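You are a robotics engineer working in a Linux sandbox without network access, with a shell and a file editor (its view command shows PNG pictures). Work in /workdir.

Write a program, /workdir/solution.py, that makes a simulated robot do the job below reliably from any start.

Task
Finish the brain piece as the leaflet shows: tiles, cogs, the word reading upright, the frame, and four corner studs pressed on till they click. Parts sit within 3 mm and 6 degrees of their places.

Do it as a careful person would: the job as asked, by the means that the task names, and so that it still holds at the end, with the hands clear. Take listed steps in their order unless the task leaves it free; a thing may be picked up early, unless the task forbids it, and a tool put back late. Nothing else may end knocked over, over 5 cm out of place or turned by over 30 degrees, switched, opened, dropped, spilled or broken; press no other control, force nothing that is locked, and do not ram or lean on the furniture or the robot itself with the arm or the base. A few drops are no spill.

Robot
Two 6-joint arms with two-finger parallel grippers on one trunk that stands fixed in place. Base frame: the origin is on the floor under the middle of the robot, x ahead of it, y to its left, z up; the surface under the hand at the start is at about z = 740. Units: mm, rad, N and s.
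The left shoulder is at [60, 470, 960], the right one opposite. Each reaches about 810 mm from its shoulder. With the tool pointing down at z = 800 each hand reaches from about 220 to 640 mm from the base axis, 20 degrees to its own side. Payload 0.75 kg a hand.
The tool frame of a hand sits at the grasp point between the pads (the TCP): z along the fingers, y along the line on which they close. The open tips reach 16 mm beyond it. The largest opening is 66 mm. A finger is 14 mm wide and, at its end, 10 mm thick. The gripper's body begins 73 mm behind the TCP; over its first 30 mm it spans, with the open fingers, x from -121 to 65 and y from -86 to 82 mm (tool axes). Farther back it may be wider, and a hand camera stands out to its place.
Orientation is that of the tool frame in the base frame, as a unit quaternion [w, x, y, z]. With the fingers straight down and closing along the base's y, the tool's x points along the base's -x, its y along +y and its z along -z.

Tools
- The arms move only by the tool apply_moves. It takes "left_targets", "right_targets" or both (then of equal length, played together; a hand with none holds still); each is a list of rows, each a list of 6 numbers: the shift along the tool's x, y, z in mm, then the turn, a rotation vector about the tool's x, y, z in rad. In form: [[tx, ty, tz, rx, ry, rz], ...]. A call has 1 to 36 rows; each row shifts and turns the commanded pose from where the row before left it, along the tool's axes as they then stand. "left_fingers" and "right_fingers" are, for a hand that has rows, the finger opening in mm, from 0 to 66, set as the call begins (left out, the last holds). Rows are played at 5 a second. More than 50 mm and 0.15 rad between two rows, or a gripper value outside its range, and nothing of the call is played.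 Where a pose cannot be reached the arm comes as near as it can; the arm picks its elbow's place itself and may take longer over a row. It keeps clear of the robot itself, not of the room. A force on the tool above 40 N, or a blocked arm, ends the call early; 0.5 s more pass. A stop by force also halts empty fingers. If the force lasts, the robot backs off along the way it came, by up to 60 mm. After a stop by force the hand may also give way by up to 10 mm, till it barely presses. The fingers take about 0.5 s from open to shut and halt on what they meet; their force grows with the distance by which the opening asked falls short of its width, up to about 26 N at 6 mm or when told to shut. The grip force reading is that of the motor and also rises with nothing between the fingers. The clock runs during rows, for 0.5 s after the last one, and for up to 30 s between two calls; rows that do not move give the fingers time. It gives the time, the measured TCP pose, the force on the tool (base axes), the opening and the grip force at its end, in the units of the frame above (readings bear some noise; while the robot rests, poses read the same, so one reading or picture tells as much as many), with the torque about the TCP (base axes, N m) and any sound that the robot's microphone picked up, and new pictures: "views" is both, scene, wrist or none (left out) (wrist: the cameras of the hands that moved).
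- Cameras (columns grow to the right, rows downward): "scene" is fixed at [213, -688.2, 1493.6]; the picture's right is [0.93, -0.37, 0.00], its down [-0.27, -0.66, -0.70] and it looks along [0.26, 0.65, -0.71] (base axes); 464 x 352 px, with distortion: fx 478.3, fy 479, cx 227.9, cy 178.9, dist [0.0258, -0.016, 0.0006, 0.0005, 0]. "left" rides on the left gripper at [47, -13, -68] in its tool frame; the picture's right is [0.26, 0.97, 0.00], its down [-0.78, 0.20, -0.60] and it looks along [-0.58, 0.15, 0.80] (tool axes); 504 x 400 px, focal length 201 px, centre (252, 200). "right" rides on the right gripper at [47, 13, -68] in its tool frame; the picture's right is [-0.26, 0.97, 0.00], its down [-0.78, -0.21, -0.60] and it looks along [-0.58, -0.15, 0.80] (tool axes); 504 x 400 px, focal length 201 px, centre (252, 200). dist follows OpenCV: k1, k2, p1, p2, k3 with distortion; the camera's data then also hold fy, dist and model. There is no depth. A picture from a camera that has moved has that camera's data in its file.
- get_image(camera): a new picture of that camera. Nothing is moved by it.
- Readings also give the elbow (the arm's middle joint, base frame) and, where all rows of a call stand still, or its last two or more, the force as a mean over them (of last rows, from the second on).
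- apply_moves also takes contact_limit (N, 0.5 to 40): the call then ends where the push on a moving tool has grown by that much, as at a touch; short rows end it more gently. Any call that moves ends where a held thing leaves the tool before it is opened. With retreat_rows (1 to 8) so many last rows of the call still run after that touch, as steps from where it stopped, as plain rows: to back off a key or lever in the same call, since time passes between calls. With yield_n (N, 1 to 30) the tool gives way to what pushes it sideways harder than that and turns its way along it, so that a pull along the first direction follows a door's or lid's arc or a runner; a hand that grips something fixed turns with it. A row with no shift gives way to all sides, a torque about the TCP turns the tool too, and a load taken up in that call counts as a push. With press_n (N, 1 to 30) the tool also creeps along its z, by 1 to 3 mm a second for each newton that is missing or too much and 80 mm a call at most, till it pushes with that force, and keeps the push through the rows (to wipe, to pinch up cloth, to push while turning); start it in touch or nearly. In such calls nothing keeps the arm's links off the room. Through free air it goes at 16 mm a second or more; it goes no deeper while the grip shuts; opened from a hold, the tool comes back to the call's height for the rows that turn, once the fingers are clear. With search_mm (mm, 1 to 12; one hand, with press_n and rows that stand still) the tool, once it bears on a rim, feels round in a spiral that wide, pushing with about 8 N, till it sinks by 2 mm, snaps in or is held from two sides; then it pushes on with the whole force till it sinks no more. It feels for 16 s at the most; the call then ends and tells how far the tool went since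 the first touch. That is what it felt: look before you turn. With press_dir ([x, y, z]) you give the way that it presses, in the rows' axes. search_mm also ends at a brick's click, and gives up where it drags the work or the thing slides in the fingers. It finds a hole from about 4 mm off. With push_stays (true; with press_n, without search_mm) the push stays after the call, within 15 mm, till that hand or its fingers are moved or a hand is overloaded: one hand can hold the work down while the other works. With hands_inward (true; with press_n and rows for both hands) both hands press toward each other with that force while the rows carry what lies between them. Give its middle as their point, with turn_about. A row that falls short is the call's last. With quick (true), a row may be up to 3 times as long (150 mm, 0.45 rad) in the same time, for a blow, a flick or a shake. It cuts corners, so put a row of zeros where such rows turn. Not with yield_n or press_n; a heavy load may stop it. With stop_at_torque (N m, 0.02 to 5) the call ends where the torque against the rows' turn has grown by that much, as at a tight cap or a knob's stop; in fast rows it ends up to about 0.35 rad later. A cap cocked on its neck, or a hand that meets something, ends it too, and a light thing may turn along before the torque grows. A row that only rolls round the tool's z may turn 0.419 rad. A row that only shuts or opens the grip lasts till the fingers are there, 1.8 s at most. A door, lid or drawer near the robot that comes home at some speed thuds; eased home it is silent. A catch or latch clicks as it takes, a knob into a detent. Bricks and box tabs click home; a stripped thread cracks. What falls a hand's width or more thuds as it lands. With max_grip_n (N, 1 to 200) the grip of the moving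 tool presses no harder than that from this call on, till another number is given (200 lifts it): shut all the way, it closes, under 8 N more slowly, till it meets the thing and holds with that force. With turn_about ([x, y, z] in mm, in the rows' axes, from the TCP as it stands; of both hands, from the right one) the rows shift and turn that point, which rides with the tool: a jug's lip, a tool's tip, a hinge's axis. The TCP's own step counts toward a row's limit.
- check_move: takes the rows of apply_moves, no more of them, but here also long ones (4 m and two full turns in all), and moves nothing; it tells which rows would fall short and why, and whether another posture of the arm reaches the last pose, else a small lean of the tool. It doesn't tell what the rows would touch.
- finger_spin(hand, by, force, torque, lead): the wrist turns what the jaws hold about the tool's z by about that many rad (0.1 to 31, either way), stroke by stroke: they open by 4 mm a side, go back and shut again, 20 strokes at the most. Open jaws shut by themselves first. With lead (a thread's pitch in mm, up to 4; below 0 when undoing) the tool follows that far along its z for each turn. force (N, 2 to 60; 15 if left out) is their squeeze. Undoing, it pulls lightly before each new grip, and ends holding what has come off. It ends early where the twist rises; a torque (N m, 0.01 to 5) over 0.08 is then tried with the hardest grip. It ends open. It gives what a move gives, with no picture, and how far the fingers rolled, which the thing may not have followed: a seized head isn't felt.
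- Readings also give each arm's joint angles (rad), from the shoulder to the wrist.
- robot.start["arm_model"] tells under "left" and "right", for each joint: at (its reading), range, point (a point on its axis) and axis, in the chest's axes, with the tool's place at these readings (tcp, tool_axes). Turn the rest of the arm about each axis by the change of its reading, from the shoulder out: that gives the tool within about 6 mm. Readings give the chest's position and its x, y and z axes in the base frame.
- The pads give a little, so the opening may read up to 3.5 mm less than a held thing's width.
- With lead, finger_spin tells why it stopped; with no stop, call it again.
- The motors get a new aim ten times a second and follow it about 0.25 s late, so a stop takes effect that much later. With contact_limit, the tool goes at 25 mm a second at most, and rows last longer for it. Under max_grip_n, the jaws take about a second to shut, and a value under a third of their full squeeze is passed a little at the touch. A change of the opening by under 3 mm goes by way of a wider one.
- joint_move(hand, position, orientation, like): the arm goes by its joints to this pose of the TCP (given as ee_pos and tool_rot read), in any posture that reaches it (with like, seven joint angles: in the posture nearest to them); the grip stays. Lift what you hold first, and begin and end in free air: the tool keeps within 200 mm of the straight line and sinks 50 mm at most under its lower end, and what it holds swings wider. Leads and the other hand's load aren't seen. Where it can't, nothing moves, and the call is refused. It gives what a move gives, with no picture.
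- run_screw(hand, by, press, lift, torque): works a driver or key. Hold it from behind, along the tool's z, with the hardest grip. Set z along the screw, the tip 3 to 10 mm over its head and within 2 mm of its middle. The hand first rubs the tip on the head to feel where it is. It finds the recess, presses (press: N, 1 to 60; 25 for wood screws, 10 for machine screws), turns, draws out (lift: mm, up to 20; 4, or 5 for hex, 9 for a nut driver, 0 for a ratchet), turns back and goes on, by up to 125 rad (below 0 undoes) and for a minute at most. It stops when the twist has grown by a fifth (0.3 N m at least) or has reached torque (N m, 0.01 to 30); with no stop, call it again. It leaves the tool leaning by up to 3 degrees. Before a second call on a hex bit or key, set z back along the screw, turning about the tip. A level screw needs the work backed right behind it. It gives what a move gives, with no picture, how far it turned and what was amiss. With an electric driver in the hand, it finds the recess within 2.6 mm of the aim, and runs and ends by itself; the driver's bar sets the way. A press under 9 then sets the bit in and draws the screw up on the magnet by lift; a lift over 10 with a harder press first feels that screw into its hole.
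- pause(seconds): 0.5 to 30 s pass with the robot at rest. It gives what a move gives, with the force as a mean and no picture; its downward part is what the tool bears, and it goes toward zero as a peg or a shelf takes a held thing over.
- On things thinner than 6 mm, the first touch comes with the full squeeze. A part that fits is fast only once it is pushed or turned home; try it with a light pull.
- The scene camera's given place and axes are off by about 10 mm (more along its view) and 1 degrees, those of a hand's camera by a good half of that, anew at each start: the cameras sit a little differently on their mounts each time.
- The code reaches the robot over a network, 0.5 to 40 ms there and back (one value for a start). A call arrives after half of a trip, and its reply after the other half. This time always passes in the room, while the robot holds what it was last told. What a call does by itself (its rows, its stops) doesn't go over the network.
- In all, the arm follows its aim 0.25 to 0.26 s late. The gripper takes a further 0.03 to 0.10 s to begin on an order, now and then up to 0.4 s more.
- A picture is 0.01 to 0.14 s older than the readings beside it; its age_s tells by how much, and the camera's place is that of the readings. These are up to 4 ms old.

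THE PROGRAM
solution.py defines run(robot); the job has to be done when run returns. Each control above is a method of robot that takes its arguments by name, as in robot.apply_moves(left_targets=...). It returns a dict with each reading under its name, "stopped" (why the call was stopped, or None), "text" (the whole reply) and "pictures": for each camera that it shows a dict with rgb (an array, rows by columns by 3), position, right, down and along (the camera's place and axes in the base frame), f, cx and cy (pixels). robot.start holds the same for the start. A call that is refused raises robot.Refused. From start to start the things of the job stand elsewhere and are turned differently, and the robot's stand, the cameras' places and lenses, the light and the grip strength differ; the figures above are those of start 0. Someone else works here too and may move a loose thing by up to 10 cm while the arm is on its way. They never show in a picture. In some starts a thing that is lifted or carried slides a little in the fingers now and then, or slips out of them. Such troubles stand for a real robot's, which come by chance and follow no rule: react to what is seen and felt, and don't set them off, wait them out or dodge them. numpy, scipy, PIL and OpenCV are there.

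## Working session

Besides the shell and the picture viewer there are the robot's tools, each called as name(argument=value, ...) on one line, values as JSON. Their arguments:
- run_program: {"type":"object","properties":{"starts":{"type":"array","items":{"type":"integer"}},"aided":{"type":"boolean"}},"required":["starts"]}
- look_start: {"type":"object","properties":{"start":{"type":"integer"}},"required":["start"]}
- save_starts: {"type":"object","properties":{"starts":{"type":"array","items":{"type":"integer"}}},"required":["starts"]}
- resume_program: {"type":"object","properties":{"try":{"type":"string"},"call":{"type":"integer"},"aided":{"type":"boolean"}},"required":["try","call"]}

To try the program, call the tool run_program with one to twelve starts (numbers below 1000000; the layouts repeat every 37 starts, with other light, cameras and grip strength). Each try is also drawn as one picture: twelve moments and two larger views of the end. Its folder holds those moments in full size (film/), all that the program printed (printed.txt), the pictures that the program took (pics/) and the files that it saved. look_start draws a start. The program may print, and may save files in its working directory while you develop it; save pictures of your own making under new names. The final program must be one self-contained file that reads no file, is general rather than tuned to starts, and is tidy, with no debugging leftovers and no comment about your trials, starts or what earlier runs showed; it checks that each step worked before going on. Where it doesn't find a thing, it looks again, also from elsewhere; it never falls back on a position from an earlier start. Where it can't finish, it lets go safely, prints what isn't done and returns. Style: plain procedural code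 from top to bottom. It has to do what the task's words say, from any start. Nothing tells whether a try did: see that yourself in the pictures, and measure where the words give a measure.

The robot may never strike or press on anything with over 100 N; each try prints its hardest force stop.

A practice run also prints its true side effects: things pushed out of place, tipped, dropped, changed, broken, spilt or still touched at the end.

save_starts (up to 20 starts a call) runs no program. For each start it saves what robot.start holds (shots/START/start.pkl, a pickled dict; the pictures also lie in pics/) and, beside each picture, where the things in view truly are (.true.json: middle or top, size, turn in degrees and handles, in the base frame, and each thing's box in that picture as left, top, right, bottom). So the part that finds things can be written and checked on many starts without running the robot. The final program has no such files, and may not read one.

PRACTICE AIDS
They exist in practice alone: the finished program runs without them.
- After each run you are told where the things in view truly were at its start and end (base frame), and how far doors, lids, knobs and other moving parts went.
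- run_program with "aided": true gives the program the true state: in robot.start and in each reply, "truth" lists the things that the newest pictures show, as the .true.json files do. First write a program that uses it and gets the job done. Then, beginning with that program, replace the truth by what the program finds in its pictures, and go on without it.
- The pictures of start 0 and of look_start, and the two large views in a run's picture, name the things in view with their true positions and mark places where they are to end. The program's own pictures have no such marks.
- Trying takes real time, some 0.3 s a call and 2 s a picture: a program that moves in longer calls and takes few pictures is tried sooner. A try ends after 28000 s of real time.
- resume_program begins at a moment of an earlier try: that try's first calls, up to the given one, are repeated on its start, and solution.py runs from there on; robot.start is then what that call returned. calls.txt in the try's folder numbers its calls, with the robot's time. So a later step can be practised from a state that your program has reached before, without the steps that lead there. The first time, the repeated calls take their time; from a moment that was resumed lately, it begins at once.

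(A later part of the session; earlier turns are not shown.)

```bash
cd /workdir; ls runs/004_start0 runs/004_start0/* | head -80; cut -c1-330 runs/004_start0/printed.txt | grep -v "^{" | head -120; cat runs/004_start0/calls.txt | cut -c1-200| head
```

```text
runs/004_start0/calls.txt
runs/004_start0/film.png
runs/004_start0/log.pkl
runs/004_start0/printed.txt
runs/004_start0/solution.py

runs/004_start0:
calls.txt
film
film.png
log.pkl
pics
printed.txt
solution.py

runs/004_start0/film:
00_0s.png
01_5s.png
02_5s.png
03_11s.png
04_17s.png
05_22s.png
06_22s.png
07_29s.png
08_34s.png
09_40s.png
10_40s.png
11_40s.png

runs/004_start0/pics:
000_left.json
000_left.png
000_right.json
000_right.png
000_scene.json
000_scene.png
005_left.json
005_left.png
007_left.json
007_left.png
008_left.json
008_left.png
009_left.json
009_left.png
010_left.json
010_left.png
012_right.json
012_right.png
013_right.json
013_right.png
014_right.json
014_right.png
015_right.json
015_right.png
017_right.json
017_right.png
018_right.json
018_right.png
020_right.json
020_right.png
021_right.json
021_right.png
022_right.json
022_right.png
025_right.json
025_right.png
026_right.json
026_right.png
027_right.json
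027_right.png
029_right.json
029_right.png
030_right.json
030_right.png
031_right.json
031_right.png
032_right.json
032_right.png
032_scene.json
032_scene.png
/workdir/runs/004_start0 ['.link', 'solution.py', 'printed.txt', 'pics'] True 2
1 left [ 380.  330. 1000.] err [ 0.5 -1.7 -2.8] [-0.23  1.03  0.  ] None t 1.8 F [13.1, -6.2, 3.6] w 66.2 0.1 real 0.9
time: 1.8
left_ee_pos: [380.5, 328.3, 997.2]
left_tool_rot: [-0.009, 0.0, 1.0, -0.002]
left_force: [13.1, -6.2, 3.6]
left_moment: [0.24, 0.4, -0.02]
left_width: 66.2
left_grasp_force: 0.1
left_joint angles: [0.41, 0.002, 0.0, 1.78, 0.01, 1.375, 0.408]
left_elbow: [114.7, 444.7, 1260.2]
right_ee_pos: [395.1, -242.7, 1049.0]
right_tool_rot: [-0.004, -0.001, 1.0, -0.004]
right_force: [-3.4, -0.9, -2.6]
right_moment: [0.06, -0.26, 0.0]
right_width: 66.1
right_grasp_force: 0.1
right_joint angles: [0.595, 0.162, 0.0, 1.4, 0.0, 1.59, 0.593]
right_elbow: [149.8, -409.8, 1243.8]
left joints allow a turn about the tool's z of: [3.316, -2.618]
chest position: [0.0, 0.1, 959.9]
chest axes: [[1.0, 0.0, 0.0], [0.0, 1.0, 0.0], [0.0, 0.0, 1.0]]
dict_keys(['stopped', 'text', 'time', 'left_ee_pos', 'left_tool_rot', 'left_force', 'left_moment', 'left_width', 'left_grasp_force', 'left_joint angles', 'left_elbow', 'right_ee_pos', 'right_tool_rot', 'right_force', 'right_moment', 'right_width', 'right_grasp_force', 'right_joint angles', 'right_elbow', "left joints allow a tur
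2 left [ 380.  330. 1000.] err [ 0.5 -0.5 -3. ] [-0.34  1.03  0.11] None t 2.5 F [13.6, -5.7, 3.0] w 66.2 0.0 real 0.5
3 left [ 380.  330. 1000.] err [ 0.4 -0.5 -3. ] [-0.34  1.03  0.11] None t 3.3 F [12.7, -6.2, 2.8] w 66.2 0.0 real 0.4
4 left [ 380.  330. 1000.] err [ 0.3 -0.4 -3. ] [-0.34  1.03  0.11] None t 4.0 F [11.8, -7.2, 2.9] w 66.2 0.0 real 0.4
5 left [ 380.  330. 1000.] err [ 0.1 -0.3 -3.1] [-0.34  1.03  0.11] None t 5.3 F [11.7, -5.7, 2.7] w 66.2 0.1 real 1.5
6 left [ 380.  330. 1000.] err [ 0.1 -0.3 -3.3] [-0.34  1.03  0.11] None t 6.9 F [13.7, -5.6, 3.2] w 40.1 0.0 real 1.2
7 left [ 380.  330. 1000.] err [-0.2 -0.1 -3.1] [-0.34  0.92  0.11] None t 8.4 F [11.8, -5.1, 1.3] w 23.8 0.0 real 1.3
8 left [ 380.  330. 1000.] err [-0.3 -0.1 -3.2] [-0.34  0.92  0.11] None t 9.8 F [13.4, -5.5, 4.0] w 17.3 0.0 real 1.2
9 left [ 380.  330. 1000.] err [-0.5  0.  -3. ] [-0.23  0.8   0.11] None t 11.4 F [11.1, -3.6, 1.1] w 0.1 20.3 real 1.4
time: 11.4
left_ee_pos: [379.5, 330.0, 997.0]
left_tool_rot: [-0.007, -0.001, 1.0, -0.002]
left_force: [11.1, -3.6, 1.1]
left_mean force: [12.12, -5.25, 1.86]
left_moment: [0.07, 0.21, -0.05]
left_width: 0.1
left_grasp_force: 20.3
left_joint angles: [0.407, -0.005, 0.0, 1.789, 0.012, 1.37, 0.405]
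left_elbow: [113.3, 446.7, 1262.2]
right_ee_pos: [395.2, -242.8, 1049.2]
right_tool_rot: [-0.005, 0.0, 1.0, -0.003]
right_force: [1.2, 1.8, 1.3]
right_mean force: [-0.12, 0.19, 0.21]
right_moment: [-0.08, 0.05, -0.01]
right_width: 66.1
right_grasp_force: 0.0
right_joint angles: [0.595, 0.162, 0.0, 1.4, 0.002, 1.592, 0.593]
right_elbow: [149.8, -409.8, 1243.8]
left joints allow a turn about the tool's z of: [3.316, -2.618]
chest position: [0.0, 0.1, 959.9]
chest axes: [[1.0, 0.0, 0.0], [0.0, 1.0, 0.0], [0.0, 0.0, 1.0]]
10 right [ 400. -100.  950.] err [-0.6 -3.1  4.3] [-0.34  0.   -0.23] None t 12.9 F [-13.1, -15.5, -3.8] w 66.1 0.1 real 1.7
11 right [430. -60. 880.] err [-0.4 -2.8  3.7] [-0.46  0.11 -0.23] None t 14.1 F [-15.9, -18.9, -0.8] w 66.1 0.1 real 1.5
12 right [430. -60. 880.] err [ -1.7  -0.5 -16. ] [-1.57  0.81 -0.1 ] None t 16.1 F [15.2, 18.7, -3.0] w 66.1 0.0 real 2.6
13 right [440. -50. 840.] err [-1.3  0.1 -5.3] [-0.67  0.71  0.11] None t 17.1 F [8.0, 11.1, -0.4] w 66.1 0.1 real 1.6
14 right [440. -50. 840.] err [ 1.2 -1.2  3.6] [-0.14 -0.33  0.33] None t 19.1 F [-15.8, -20.2, 0.3] w 66.1 0.1 real 2.5
15 right [440. -50. 840.] err [-2.9 -2.1 -8.2] [-0.96  0.36 -0.18] None t 22.3 F [-9.9, -8.0, -3.1] w 66.1 0.1 real 2.6
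16 right [470. -60. 840.] err [ 1.1 -1.4  3.4] [ 0.13 -0.23  0.12] None t 24.8 F [-17.2, -19.4, -0.7] w 66.1 0.1 real 2.2
17 right [420. -30. 830.] err [  1.2  -2.3 -14. ] [-1.41  0.99 -0.33] None t 26.6 F [14.8, 14.4, -3.0] w 66.1 0.1 real 2.0
18 right [ 400. -100.  830.] err [ -1.2  -0.1 -15.1] [-1.22  0.78  0.57] None t 28.9 F [11.9, 12.7, -5.8] w 66.1 0.1 real 2.4
19 right [ 400. -100.  950.] err [ -0.1  -1.8 -17.8] [-1.6   1.49 -0.34] None t 30.1 F [0.7, -1.1, -8.4] w 66.1 0.1 real 1.0
20 right [ 560. -100.  960.] err [-3.5  0.2  2.3] [-0.03  0.7   0.11] None t 31.6 F [-18.0, -17.0, -2.4] w 66.1 0.0 real 1.7
21 right [ 620. -190.  850.] err [2.3 2.6 9.6] [ 0.68 -0.17 -0.26] None t 33.0 F [2.5, 3.0, 5.1] w 66.1 0.1 real 1.7
22 right [630. -90. 850.] err [ 0.4 -1.4  2.5] [-0.03  0.22 -0.24] None t 34.1 F [-22.0, -17.9, 1.3] w 66.1 0.0 real 1.8
23 right [630.   0. 850.] err [  0.6 -12.4   2.3] [-0.22  0.45 -1.63] None t 35.3 F [-19.7, -20.2, 3.3] w 66.1 0.1 real 1.6
24 right [660. -50. 950.] err [ -2.9 -11.1 -22.1] [-1.31  1.84 -1.09] None t 36.5 F [-2.5, -1.8, -4.0] w 66.1 0.1 real 1.6
25 right [ 660. -170.  950.] err [ -3.7  -8.3 -22.3] [-0.96  2.44 -0.71] None t 37.8 F [28.0, 18.3, -0.7] w 66.1 0.0 real 2.0
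26 right [ 450. -250.  950.] err [-2.6 -5.5 -8.1] [-0.57  0.92 -1.03] None t 39.5 F [17.3, 9.0, -0.8] w 66.1 0.1 real 2.8
time: 39.5
left_ee_pos: [379.1, 330.0, 999.1]
left_tool_rot: [-0.004, -0.001, 1.0, -0.005]
left_force: [3.9, -1.4, -0.5]
left_moment: [0.03, 0.08, 0.03]
left_width: 0.1
left_grasp_force: 20.2
left_joint angles: [0.407, -0.012, 0.0, 1.791, 0.012, 1.367, 0.405]
left_elbow: [112.5, 446.6, 1261.0]
right_ee_pos: [447.4, -255.5, 941.9]
right_tool_rot: [-0.008, 0.009, 1.0, -0.005]
right_force: [17.3, 9.0, -0.8]
right_moment: [0.05, -0.36, 0.01]
right_width: 66.1
right_grasp_force: 0.1
right_joint angles: [0.506, 0.346, 0.0, 1.497, 0.0, 1.318, 0.522]
right_elbow: [196.1, -393.5, 1222.2]
right joints allow a turn about the tool's z of: [2.443, -3.491]
chest position: [0.0, 0.1, 959.9]
chest axes: [[1.0, 0.0, 0.0], [0.0, 1.0, 0.0], [0.0, 0.0, 1.0]]
1 1.8 s apply_moves
2 2.5 s apply_moves
3 3.3 s apply_moves
4 4.0 s apply_moves
5 5.3 s apply_moves
6 6.9 s apply_moves
7 8.4 s apply_moves
8 9.8 s apply_moves
9 11.4 s apply_moves
10 12.9 s apply_moves
```

```bash
cd /workdir && cat > dev/mont.py <<'E'
import sys, cv2, numpy as np
def mont(ims,cols,out,scale=1.0,labels=None):
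    ims=[cv2.resize(i,None,fx=scale,fy=scale,interpolation=cv2.INTER_CUBIC) if scale!=1 else i.copy() for i in ims]
    H=max(i.shape[0] for i in ims);W=max(i.shape[1] for i in ims)
    o=[]
    for k,i in enumerate(ims):
        c=np.zeros((H,W,3),np.uint8);c[:i.shape[0],:i.shape[1]]=i
        if labels: cv2.putText(c,str(labels[k]),(4,16),0,0.5,(0,255,0),1)
        o.append(c)
    while len(o)%cols:o.append(o[0]*0)
    cv2.imwrite(out,np.vstack([np.hstack(o[r:r+cols]) for r in range(0,len(o),cols)]))
if __name__=='__main__':
    out,cols,scale=sys.argv[1],int(sys.argv[2]),float(sys.argv[3])
    mont([cv2.imread(f) for f in sys.argv[4:]],cols,out,scale,[f.split('/')[-1] for f in sys.argv[4:]])
E
P=runs/004_start0/pics; python3 dev/mont.py dev/a.png 3 1.3 $P/0{13,15,17,18,20,21}_right.png; python3 dev/mont.py dev/b.png 3 1.3 $P/0{25,26,27,29,30,31}_right.png; python3 dev/mont.py dev/c.png 3 1 $P/0{05,07,08,09,10}_left.png $P/022_right.png
```

```text
(no output)
```

View /workdir/dev/a.png

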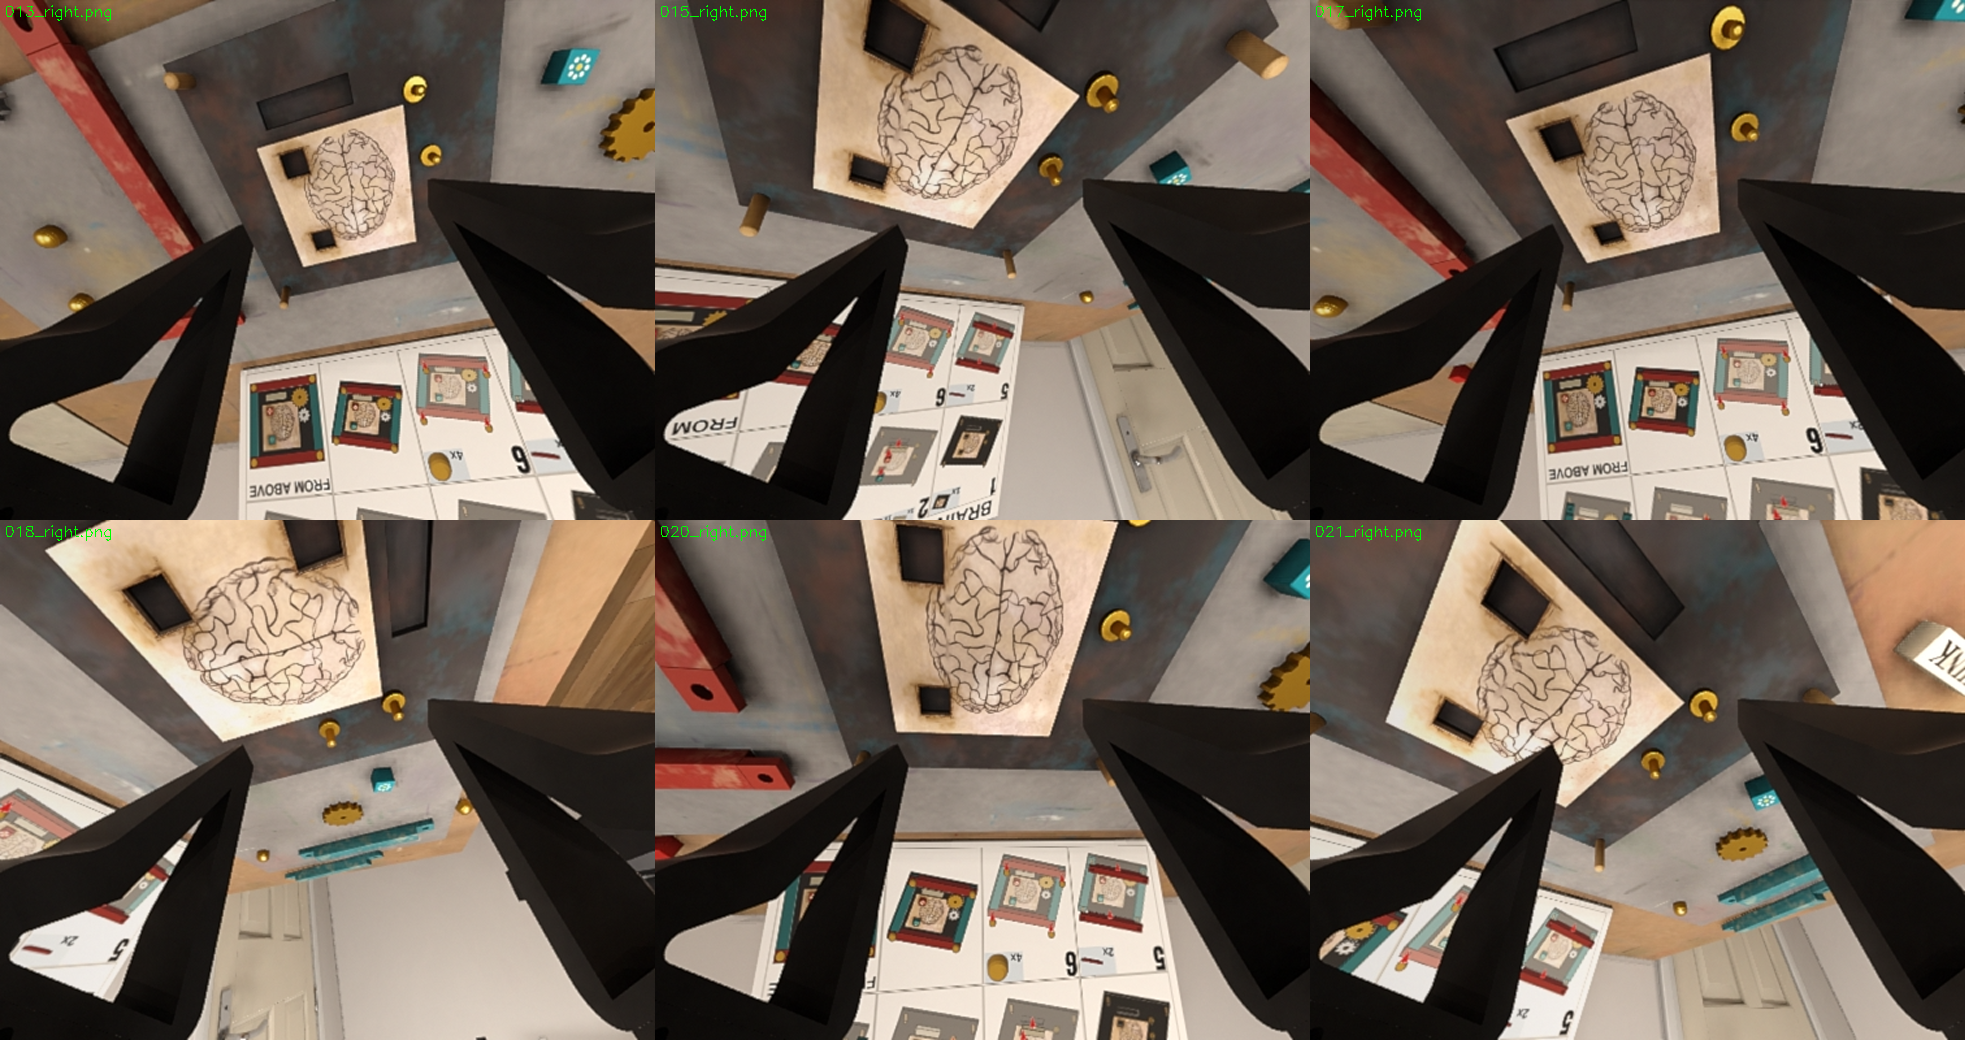

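View /workdir/dev/b.png

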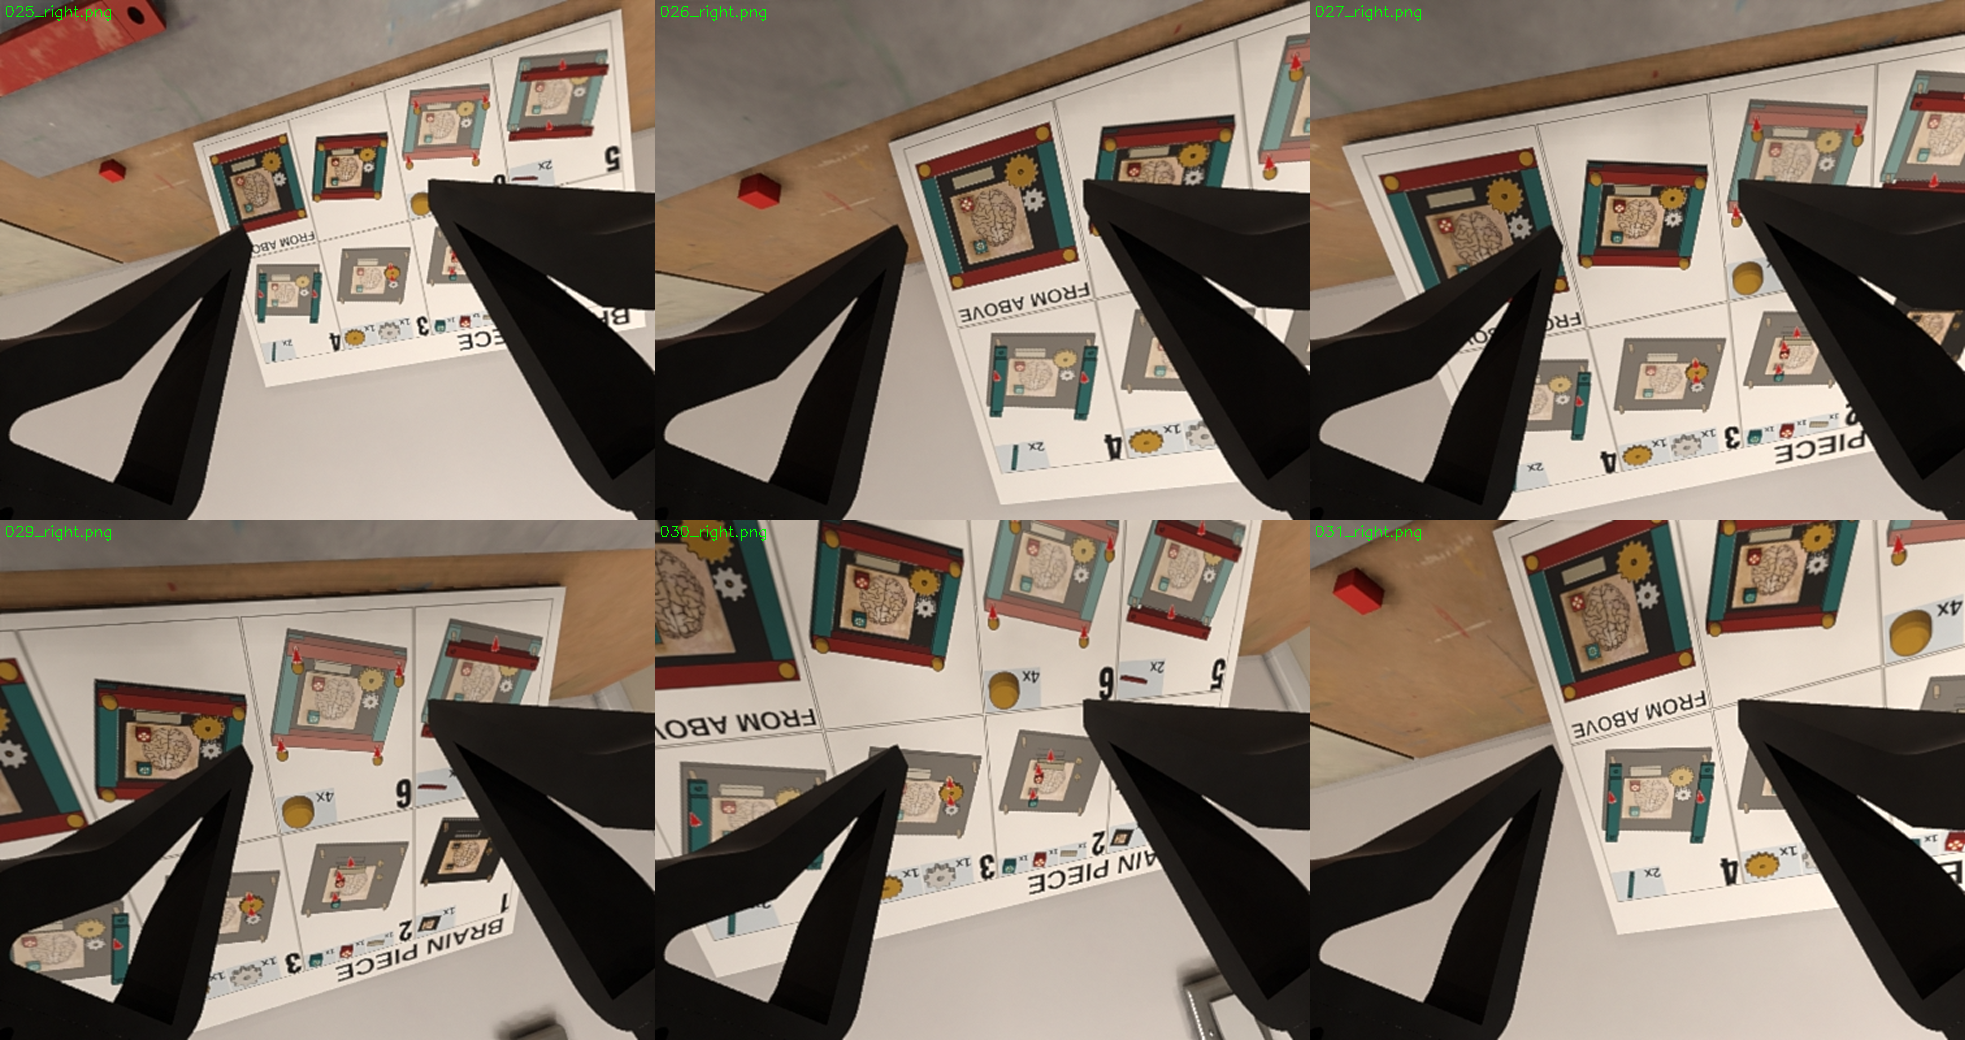

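View /workdir/dev/c.png

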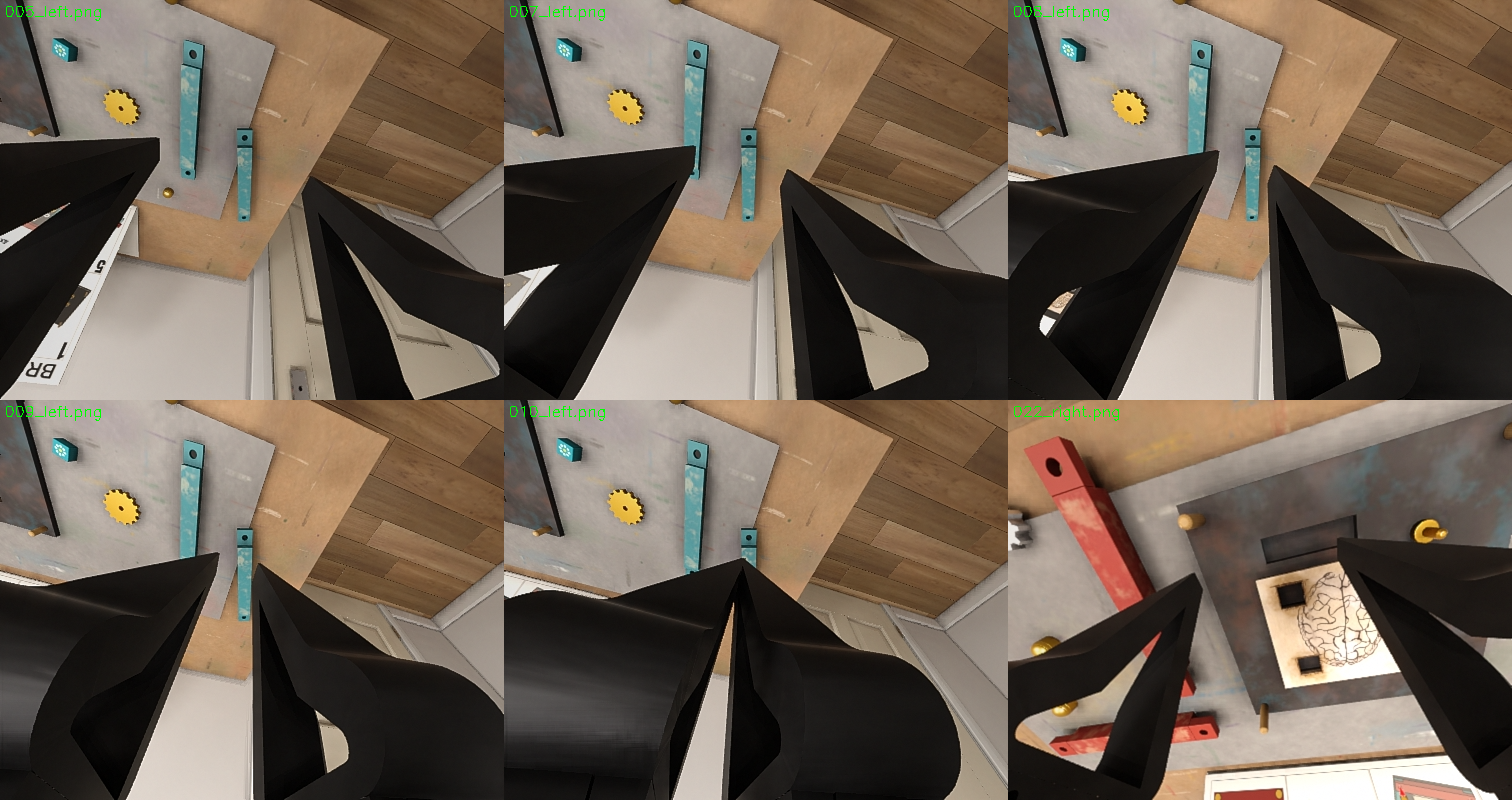

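```bash
cd /workdir && cat > dev/zoom.py <<'E'
import sys, cv2, numpy as np
def zoom(im,x0,y0,x1,y1,s,gamma=1.0,grid=20):
    c=im[y0:y1,x0:x1]
    if gamma!=1: c=(255*(c/255.)**gamma).astype(np.uint8)
    c=cv2.resize(c,None,fx=s,fy=s,interpolation=cv2.INTER_CUBIC)
    if grid:
        for x in range(-(-x0//grid)*grid,x1,grid):
            X=int((x-x0+.5)*s); cv2.line(c,(X,0),(X,8),(0,255,0),1); cv2.putText(c,str(x),(X-10,20),0,0.35,(0,255,0),1)
        for y in range(-(-y0//grid)*grid,y1,grid):
            Y=int((y-y0+.5)*s); cv2.line(c,(0,Y),(8,Y),(0,255,0),1); cv2.putText(c,str(y),(10,Y+4),0,0.35,(0,255,0),1)
    return c
if __name__=='__main__':
    a=sys.argv
    cv2.imwrite(a[1],zoom(cv2.imread(a[2]),*map(int,a[3:8]),float(a[8]) if len(a)>8 else 1))
E
python3 dev/zoom.py dev/a.png runs/004_start0/pics/013_right.png 110 0 410 250 4 0.7;python3 dev/zoom.py dev/b.png runs/004_start0/pics/015_right.png 260 0 504 160 5 0.7
```

```text
(no output)
```

View /workdir/dev/a.png

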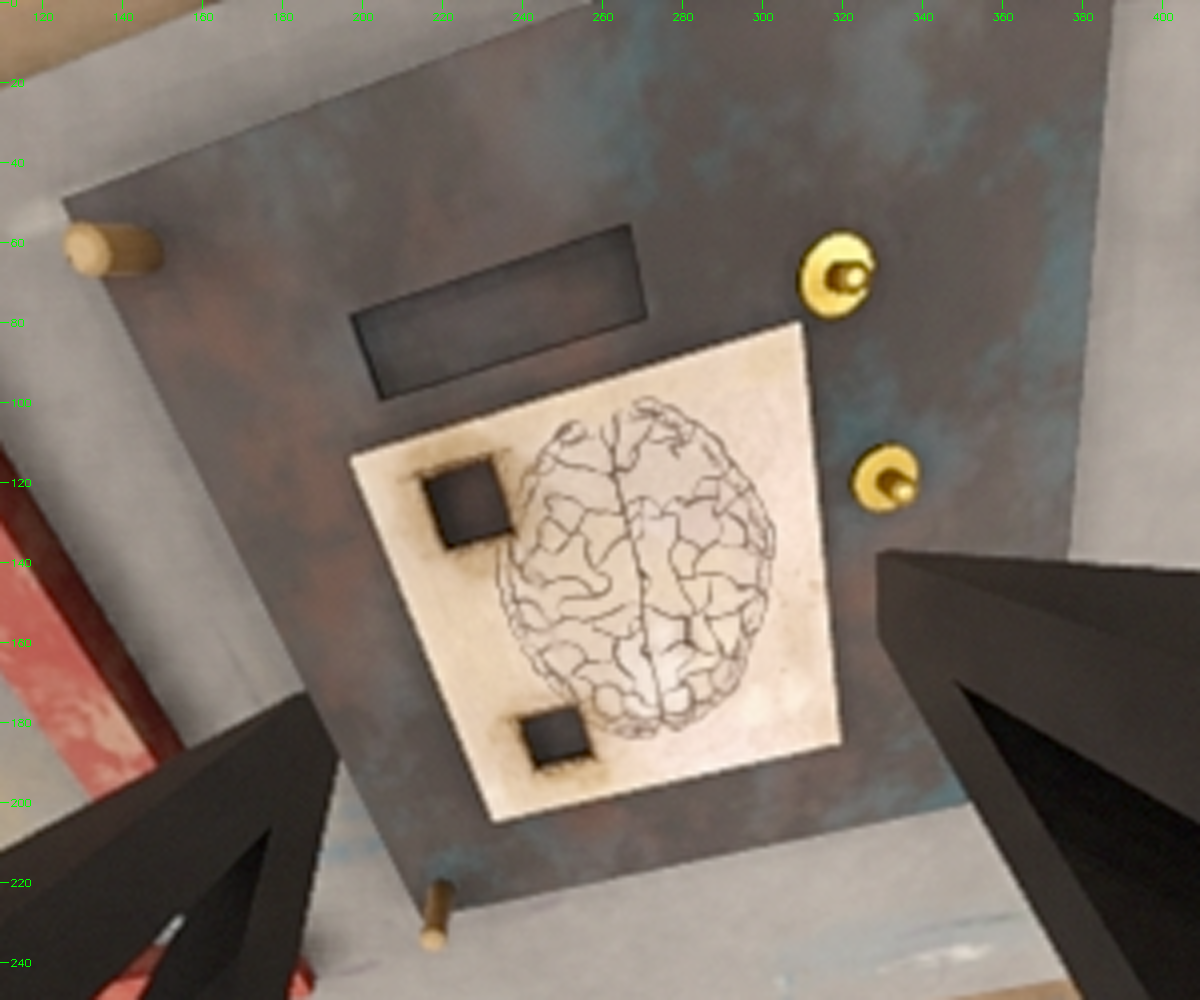

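View /workdir/dev/b.png

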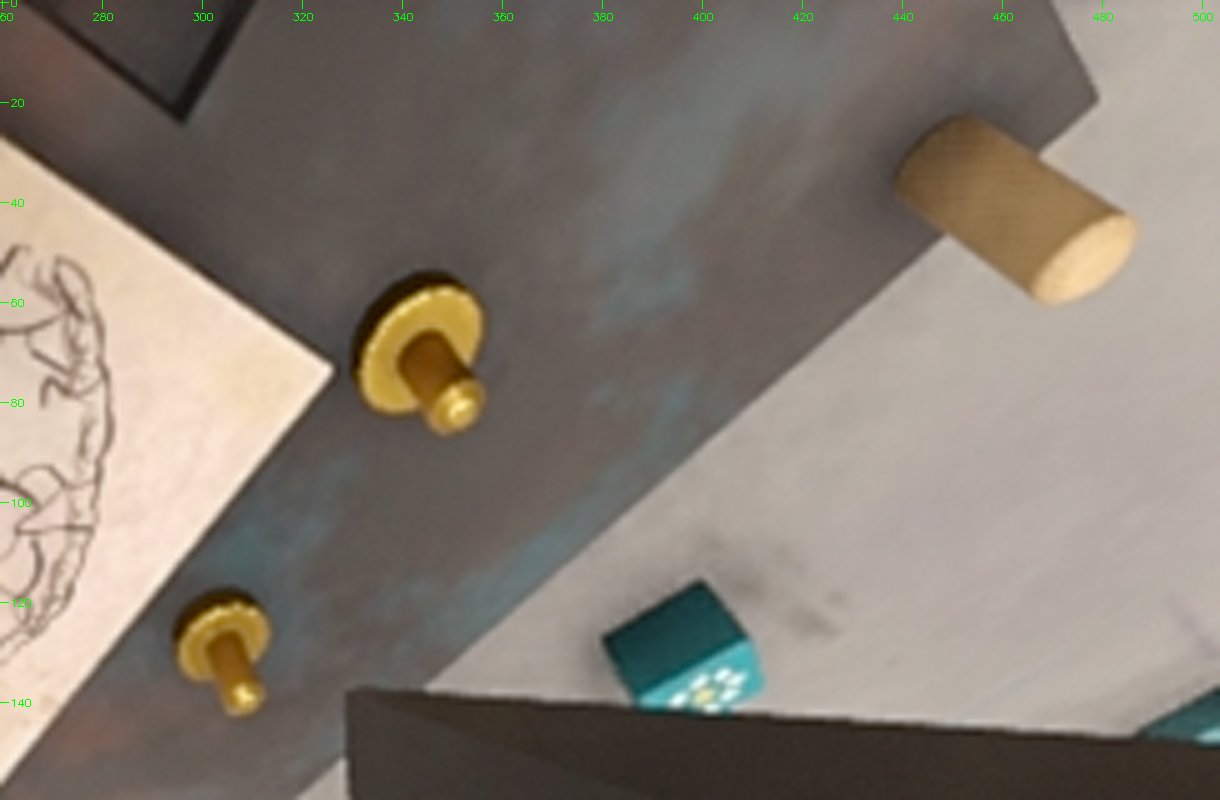

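```bash
cd /workdir && cat > dev/rect0.py <<'E'
import cv2,numpy as np,json
from scipy.spatial.transform import Rotation as Rot
im=cv2.imread('runs/004_start0/pics/013_right.png')
def L(a,b): return np.cross([*a,1],[*b,1])
def X(a,b): p=np.cross(a,b); return p[:2]/p[2]
near=L((125.0,49.2),(256,0)); right=L((125.0,49.2),(213.5,226)); left=L((387,0),(376,138)); far=L((222,227.2),(352,200))
px=np.array([X(near,right),X(far,right),X(far,left),X(near,left)])
P=np.array([[100,-100,0],[100,100,0],[-100,100,0],[-100,-100,0]],float)
K=np.array([[201.3,0,251.5],[0,201.3,199.5],[0,0,1]])
ok,rv,tv=cv2.solvePnP(P,px,K,None); R=cv2.Rodrigues(rv)[0]; t=tv.ravel()
print(cv2.projectPoints(P,rv,tv,K,None)[0].reshape(-1,2)-px)
C=-R.T@t; print('cam in panel',C)
c=json.load(open('runs/004_start0/pics/013_right.json')); print(c)
Rp=Rot.from_euler('z',-90,degrees=True).as_matrix()
print('cam base',Rp@C+[452,-50,756]); Rc=np.array([c['right'],c['down'],c['along']]).T
print(np.degrees(Rot.from_matrix(Rp@R.T@Rc.T).as_rotvec()))
def bp(u,v,z=0):
    d=R.T@np.linalg.inv(K)@[u,v,1]; return np.round(C+d*(z-C[2])/d[2],1)
def z(x,y): return (110+x/4-.5,y/4-.5)
for n,pts in dict(paper=[(351,457),(802,322),(841,742),(494,822)],slot=[(351,315),(630,224),(648,316),(382,400)],p1=[(421,477),(492,457),(514,531),(447,550)],p2=[(520,717),(580,705),(595,757),(535,771)]).items():
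    print(n,[bp(*z(*p))[:2].tolist() for p in pts])
for h in (0,2,3): print('collar',h,bp(*z(836,275),h),bp(*z(886,478),h))
for h in (12,14,16): print('axle',h,bp(*z(856,277),h),bp(*z(903,489),h))
for h in (24,26,28): print('post',h,bp(*z(87,249),h),bp(*z(433,938),h))
print('postbase',bp(*z(141,249)),bp(*z(440,891)))
E
python3 dev/rect0.py
```

```text
[[-0.20092275 -0.01724235]
 [-0.05299652 -0.27057807]
 [ 0.3697068  -0.04514372]
 [-0.01269926  0.17076158]]
cam in panel [  3.94202027 -65.09772525 201.28285217]
{'position': [383.1, -49.6, 951.8], 'right': [0.2611, 0.9652, -0.0085], 'down': [0.7755, -0.2044, 0.5974], 'along': [0.5749, -0.1626, -0.802], 'f': 201.3, 'cx': 252.0, 'cy': 200.0, 'age_s': 0.015}
cam base [386.90227475 -53.94202027 957.28285217]
[ 1.03602353  2.16361446 -0.05570604]
paper [[63.7, -39.8], [-41.2, -39.6], [-41.2, 68.5], [64.3, 69.5]]
slot [[52.1, -66.3], [-9.2, -66.1], [-9.4, -49.4], [52.0, -49.2]]
p1 [[49.5, -31.3], [31.8, -31.2], [31.9, -13.5], [49.5, -13.4]]
p2 [[45.8, 36.5], [28.4, 37.3], [28.5, 54.9], [46.8, 54.9]]
collar 0 [-48.9 -46.3   0. ] [-57.1  -2.2   0. ]
collar 2 [-48.4 -46.5   2. ] [-56.5  -2.8   2. ]
collar 3 [-48.1 -46.6   3. ] [-56.2  -3.1   3. ]
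axle 12 [-49.5 -46.1  12. ] [-57.1  -2.5  12. ]
axle 14 [-49.  -46.3  14. ] [-56.4  -3.2  14. ]
axle 16 [-48.4 -46.5  16. ] [-55.8  -3.9  16. ]
post 24 [ 88.4 -88.2  24. ] [88.4 89.7 24. ]
post 26 [ 87.5 -88.   26. ] [87.4 88.  26. ]
post 28 [ 86.5 -87.7  28. ] [86.5 86.2 28. ]
postbase [ 89.1 -88.4   0. ] [90.1 91.4  0. ]
```

```bash
cd /workdir && cat > dev/base.py <<'E'
import numpy as np, pickle, time, os, sys
from scipy.spatial.transform import Rotation as Rot
LOG=[]
def q2R(q): return Rot.from_quat([q[1],q[2],q[3],q[0]]).as_matrix()
def pose(r,h): return np.array(r[h+'_ee_pos'],float), q2R(r[h+'_tool_rot'])
R0=np.diag([-1.,1,-1])
SH={'left':np.array([60,470,960.]),'right':np.array([60,-470,960.])}
def tool(yaw,lean): return Rot.from_euler('z',yaw,degrees=True).as_matrix()@Rot.from_euler('y',-lean,degrees=True).as_matrix()@R0
def rows(p0,Ra,p1,Rb,step=40,ang=0.13):
    rv=Rot.from_matrix(Ra.T@Rb).as_rotvec()
    n=max(1,int(np.ceil(max(np.linalg.norm(p1-p0)/step,np.linalg.norm(rv)/ang))))
    out=[];R=Ra
    for i in range(n):
        out.append([float(x) for x in list(R.T@(p1-p0)/n)+list(rv/n)]); R=R@Rot.from_rotvec(rv/n).as_matrix()
    return out
def reach(h,p,R): return np.linalg.norm(np.array(p)-200*R[:,2]-SH[h])
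def azim(h,p): return np.degrees(np.arctan2(p[1]-SH[h][1],p[0]-60))
cmd={}
RB=[None]
def init(robot):
    RB[0]=robot
    r=robot.start; LOG.append(('start',{},r))
    for h in('left','right'): cmd[h]=pose(r,h)
    return r
def play(h,path,extra=0,tag='',**k):
    t=time.time(); rw=[]
    for p,R in path:
        p=np.array(p,float); rw+=rows(*cmd[h],p,R); cmd[h]=(p,R)
    kw={h+'_targets':rw+[[0.]*6]*extra,**k}
    r=RB[0].apply_moves(**kw); LOG.append(('move',dict(kw,h=h,p=p,R=R,tag=tag),r))
    pm,Rm=pose(r,h)
    print(len(LOG)-1,tag,h,np.round(p,1),'err',np.round(pm-p,1),np.round(np.degrees(Rot.from_matrix(Rm@R.T).as_rotvec()),2),r['stopped'],'t',r['time'],'F',r[h+'_force'],'w',r[h+'_width'],r[h+'_grasp_force'],'real %.1f'%(time.time()-t))
    return r
def go(h,p,R,extra=0,**k): return play(h,[(p,R)],extra,**k)
def save(): pickle.dump(LOG,open('log.pkl','wb'))
def truth(r,name): return [t for t in r['truth'] if t['name']==name]
E
cat dev/base.py > solution.py; cat >> solution.py <<'E'
def run(robot):
    print('wall',time.time())
    r=init(robot)
    pc=np.array(truth(r,'mounted brain panel')[0]['centre'])
    rng=np.random.default_rng(1)
    go('left',[330,350,1000],tool(0,0)); go('right',[330,-350,1000],tool(0,0))
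    for h,s in (('left',1),('right',-1)):
        go(h,[480,s*280,880],tool(-s*25,20))
        for w in (0,17,40,66):
            go(h,[480,s*280,880],tool(-s*25,20),extra=3,views='wrist',tag='finger',**{h+'_fingers':w})
        n=0
        while n<16:
            p=pc+[rng.uniform(-70,70),rng.uniform(-90,90),rng.uniform(65,200)]
            R=tool(azim(h,p)+rng.uniform(-70,70),rng.uniform(-10,35))
            if reach(h,p,R)>585: continue
            n+=1
            go(h,p,R,views='wrist',tag='cal')
        if h=='left': go('left',[330,350,1000],tool(0,0))
    h='right'
    p=pc+[0,-10,50.]; R=tool(azim(h,p),15)
    go(h,p+[0,0,50],R); go(h,p,R,views='wrist',tag='step')
    a=np.radians(azim(h,p)); dirs=[np.array([np.cos(a),np.sin(a),0]),np.array([-np.sin(a),np.cos(a),0]),np.array([0,0,1.])]
    for d,st in zip(dirs,(1.5,1.5,4)):
        for sg in (1,-1,-1,1):
            for i in range(6):
                p=p+sg*st*d
                go(h,p,R,tag='step',views='wrist' if i%2 else 'none')
    for k in range(4):
        r=robot.pause(seconds=3); LOG.append(('pause',dict(h=h,p=p,R=R,tag='pause'),r)); print('pause',np.round(pose(r,h)[0]-p,1),r[h+'_force'])
    save()
    print('wall',time.time())
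E
```

```text
(no output)
```

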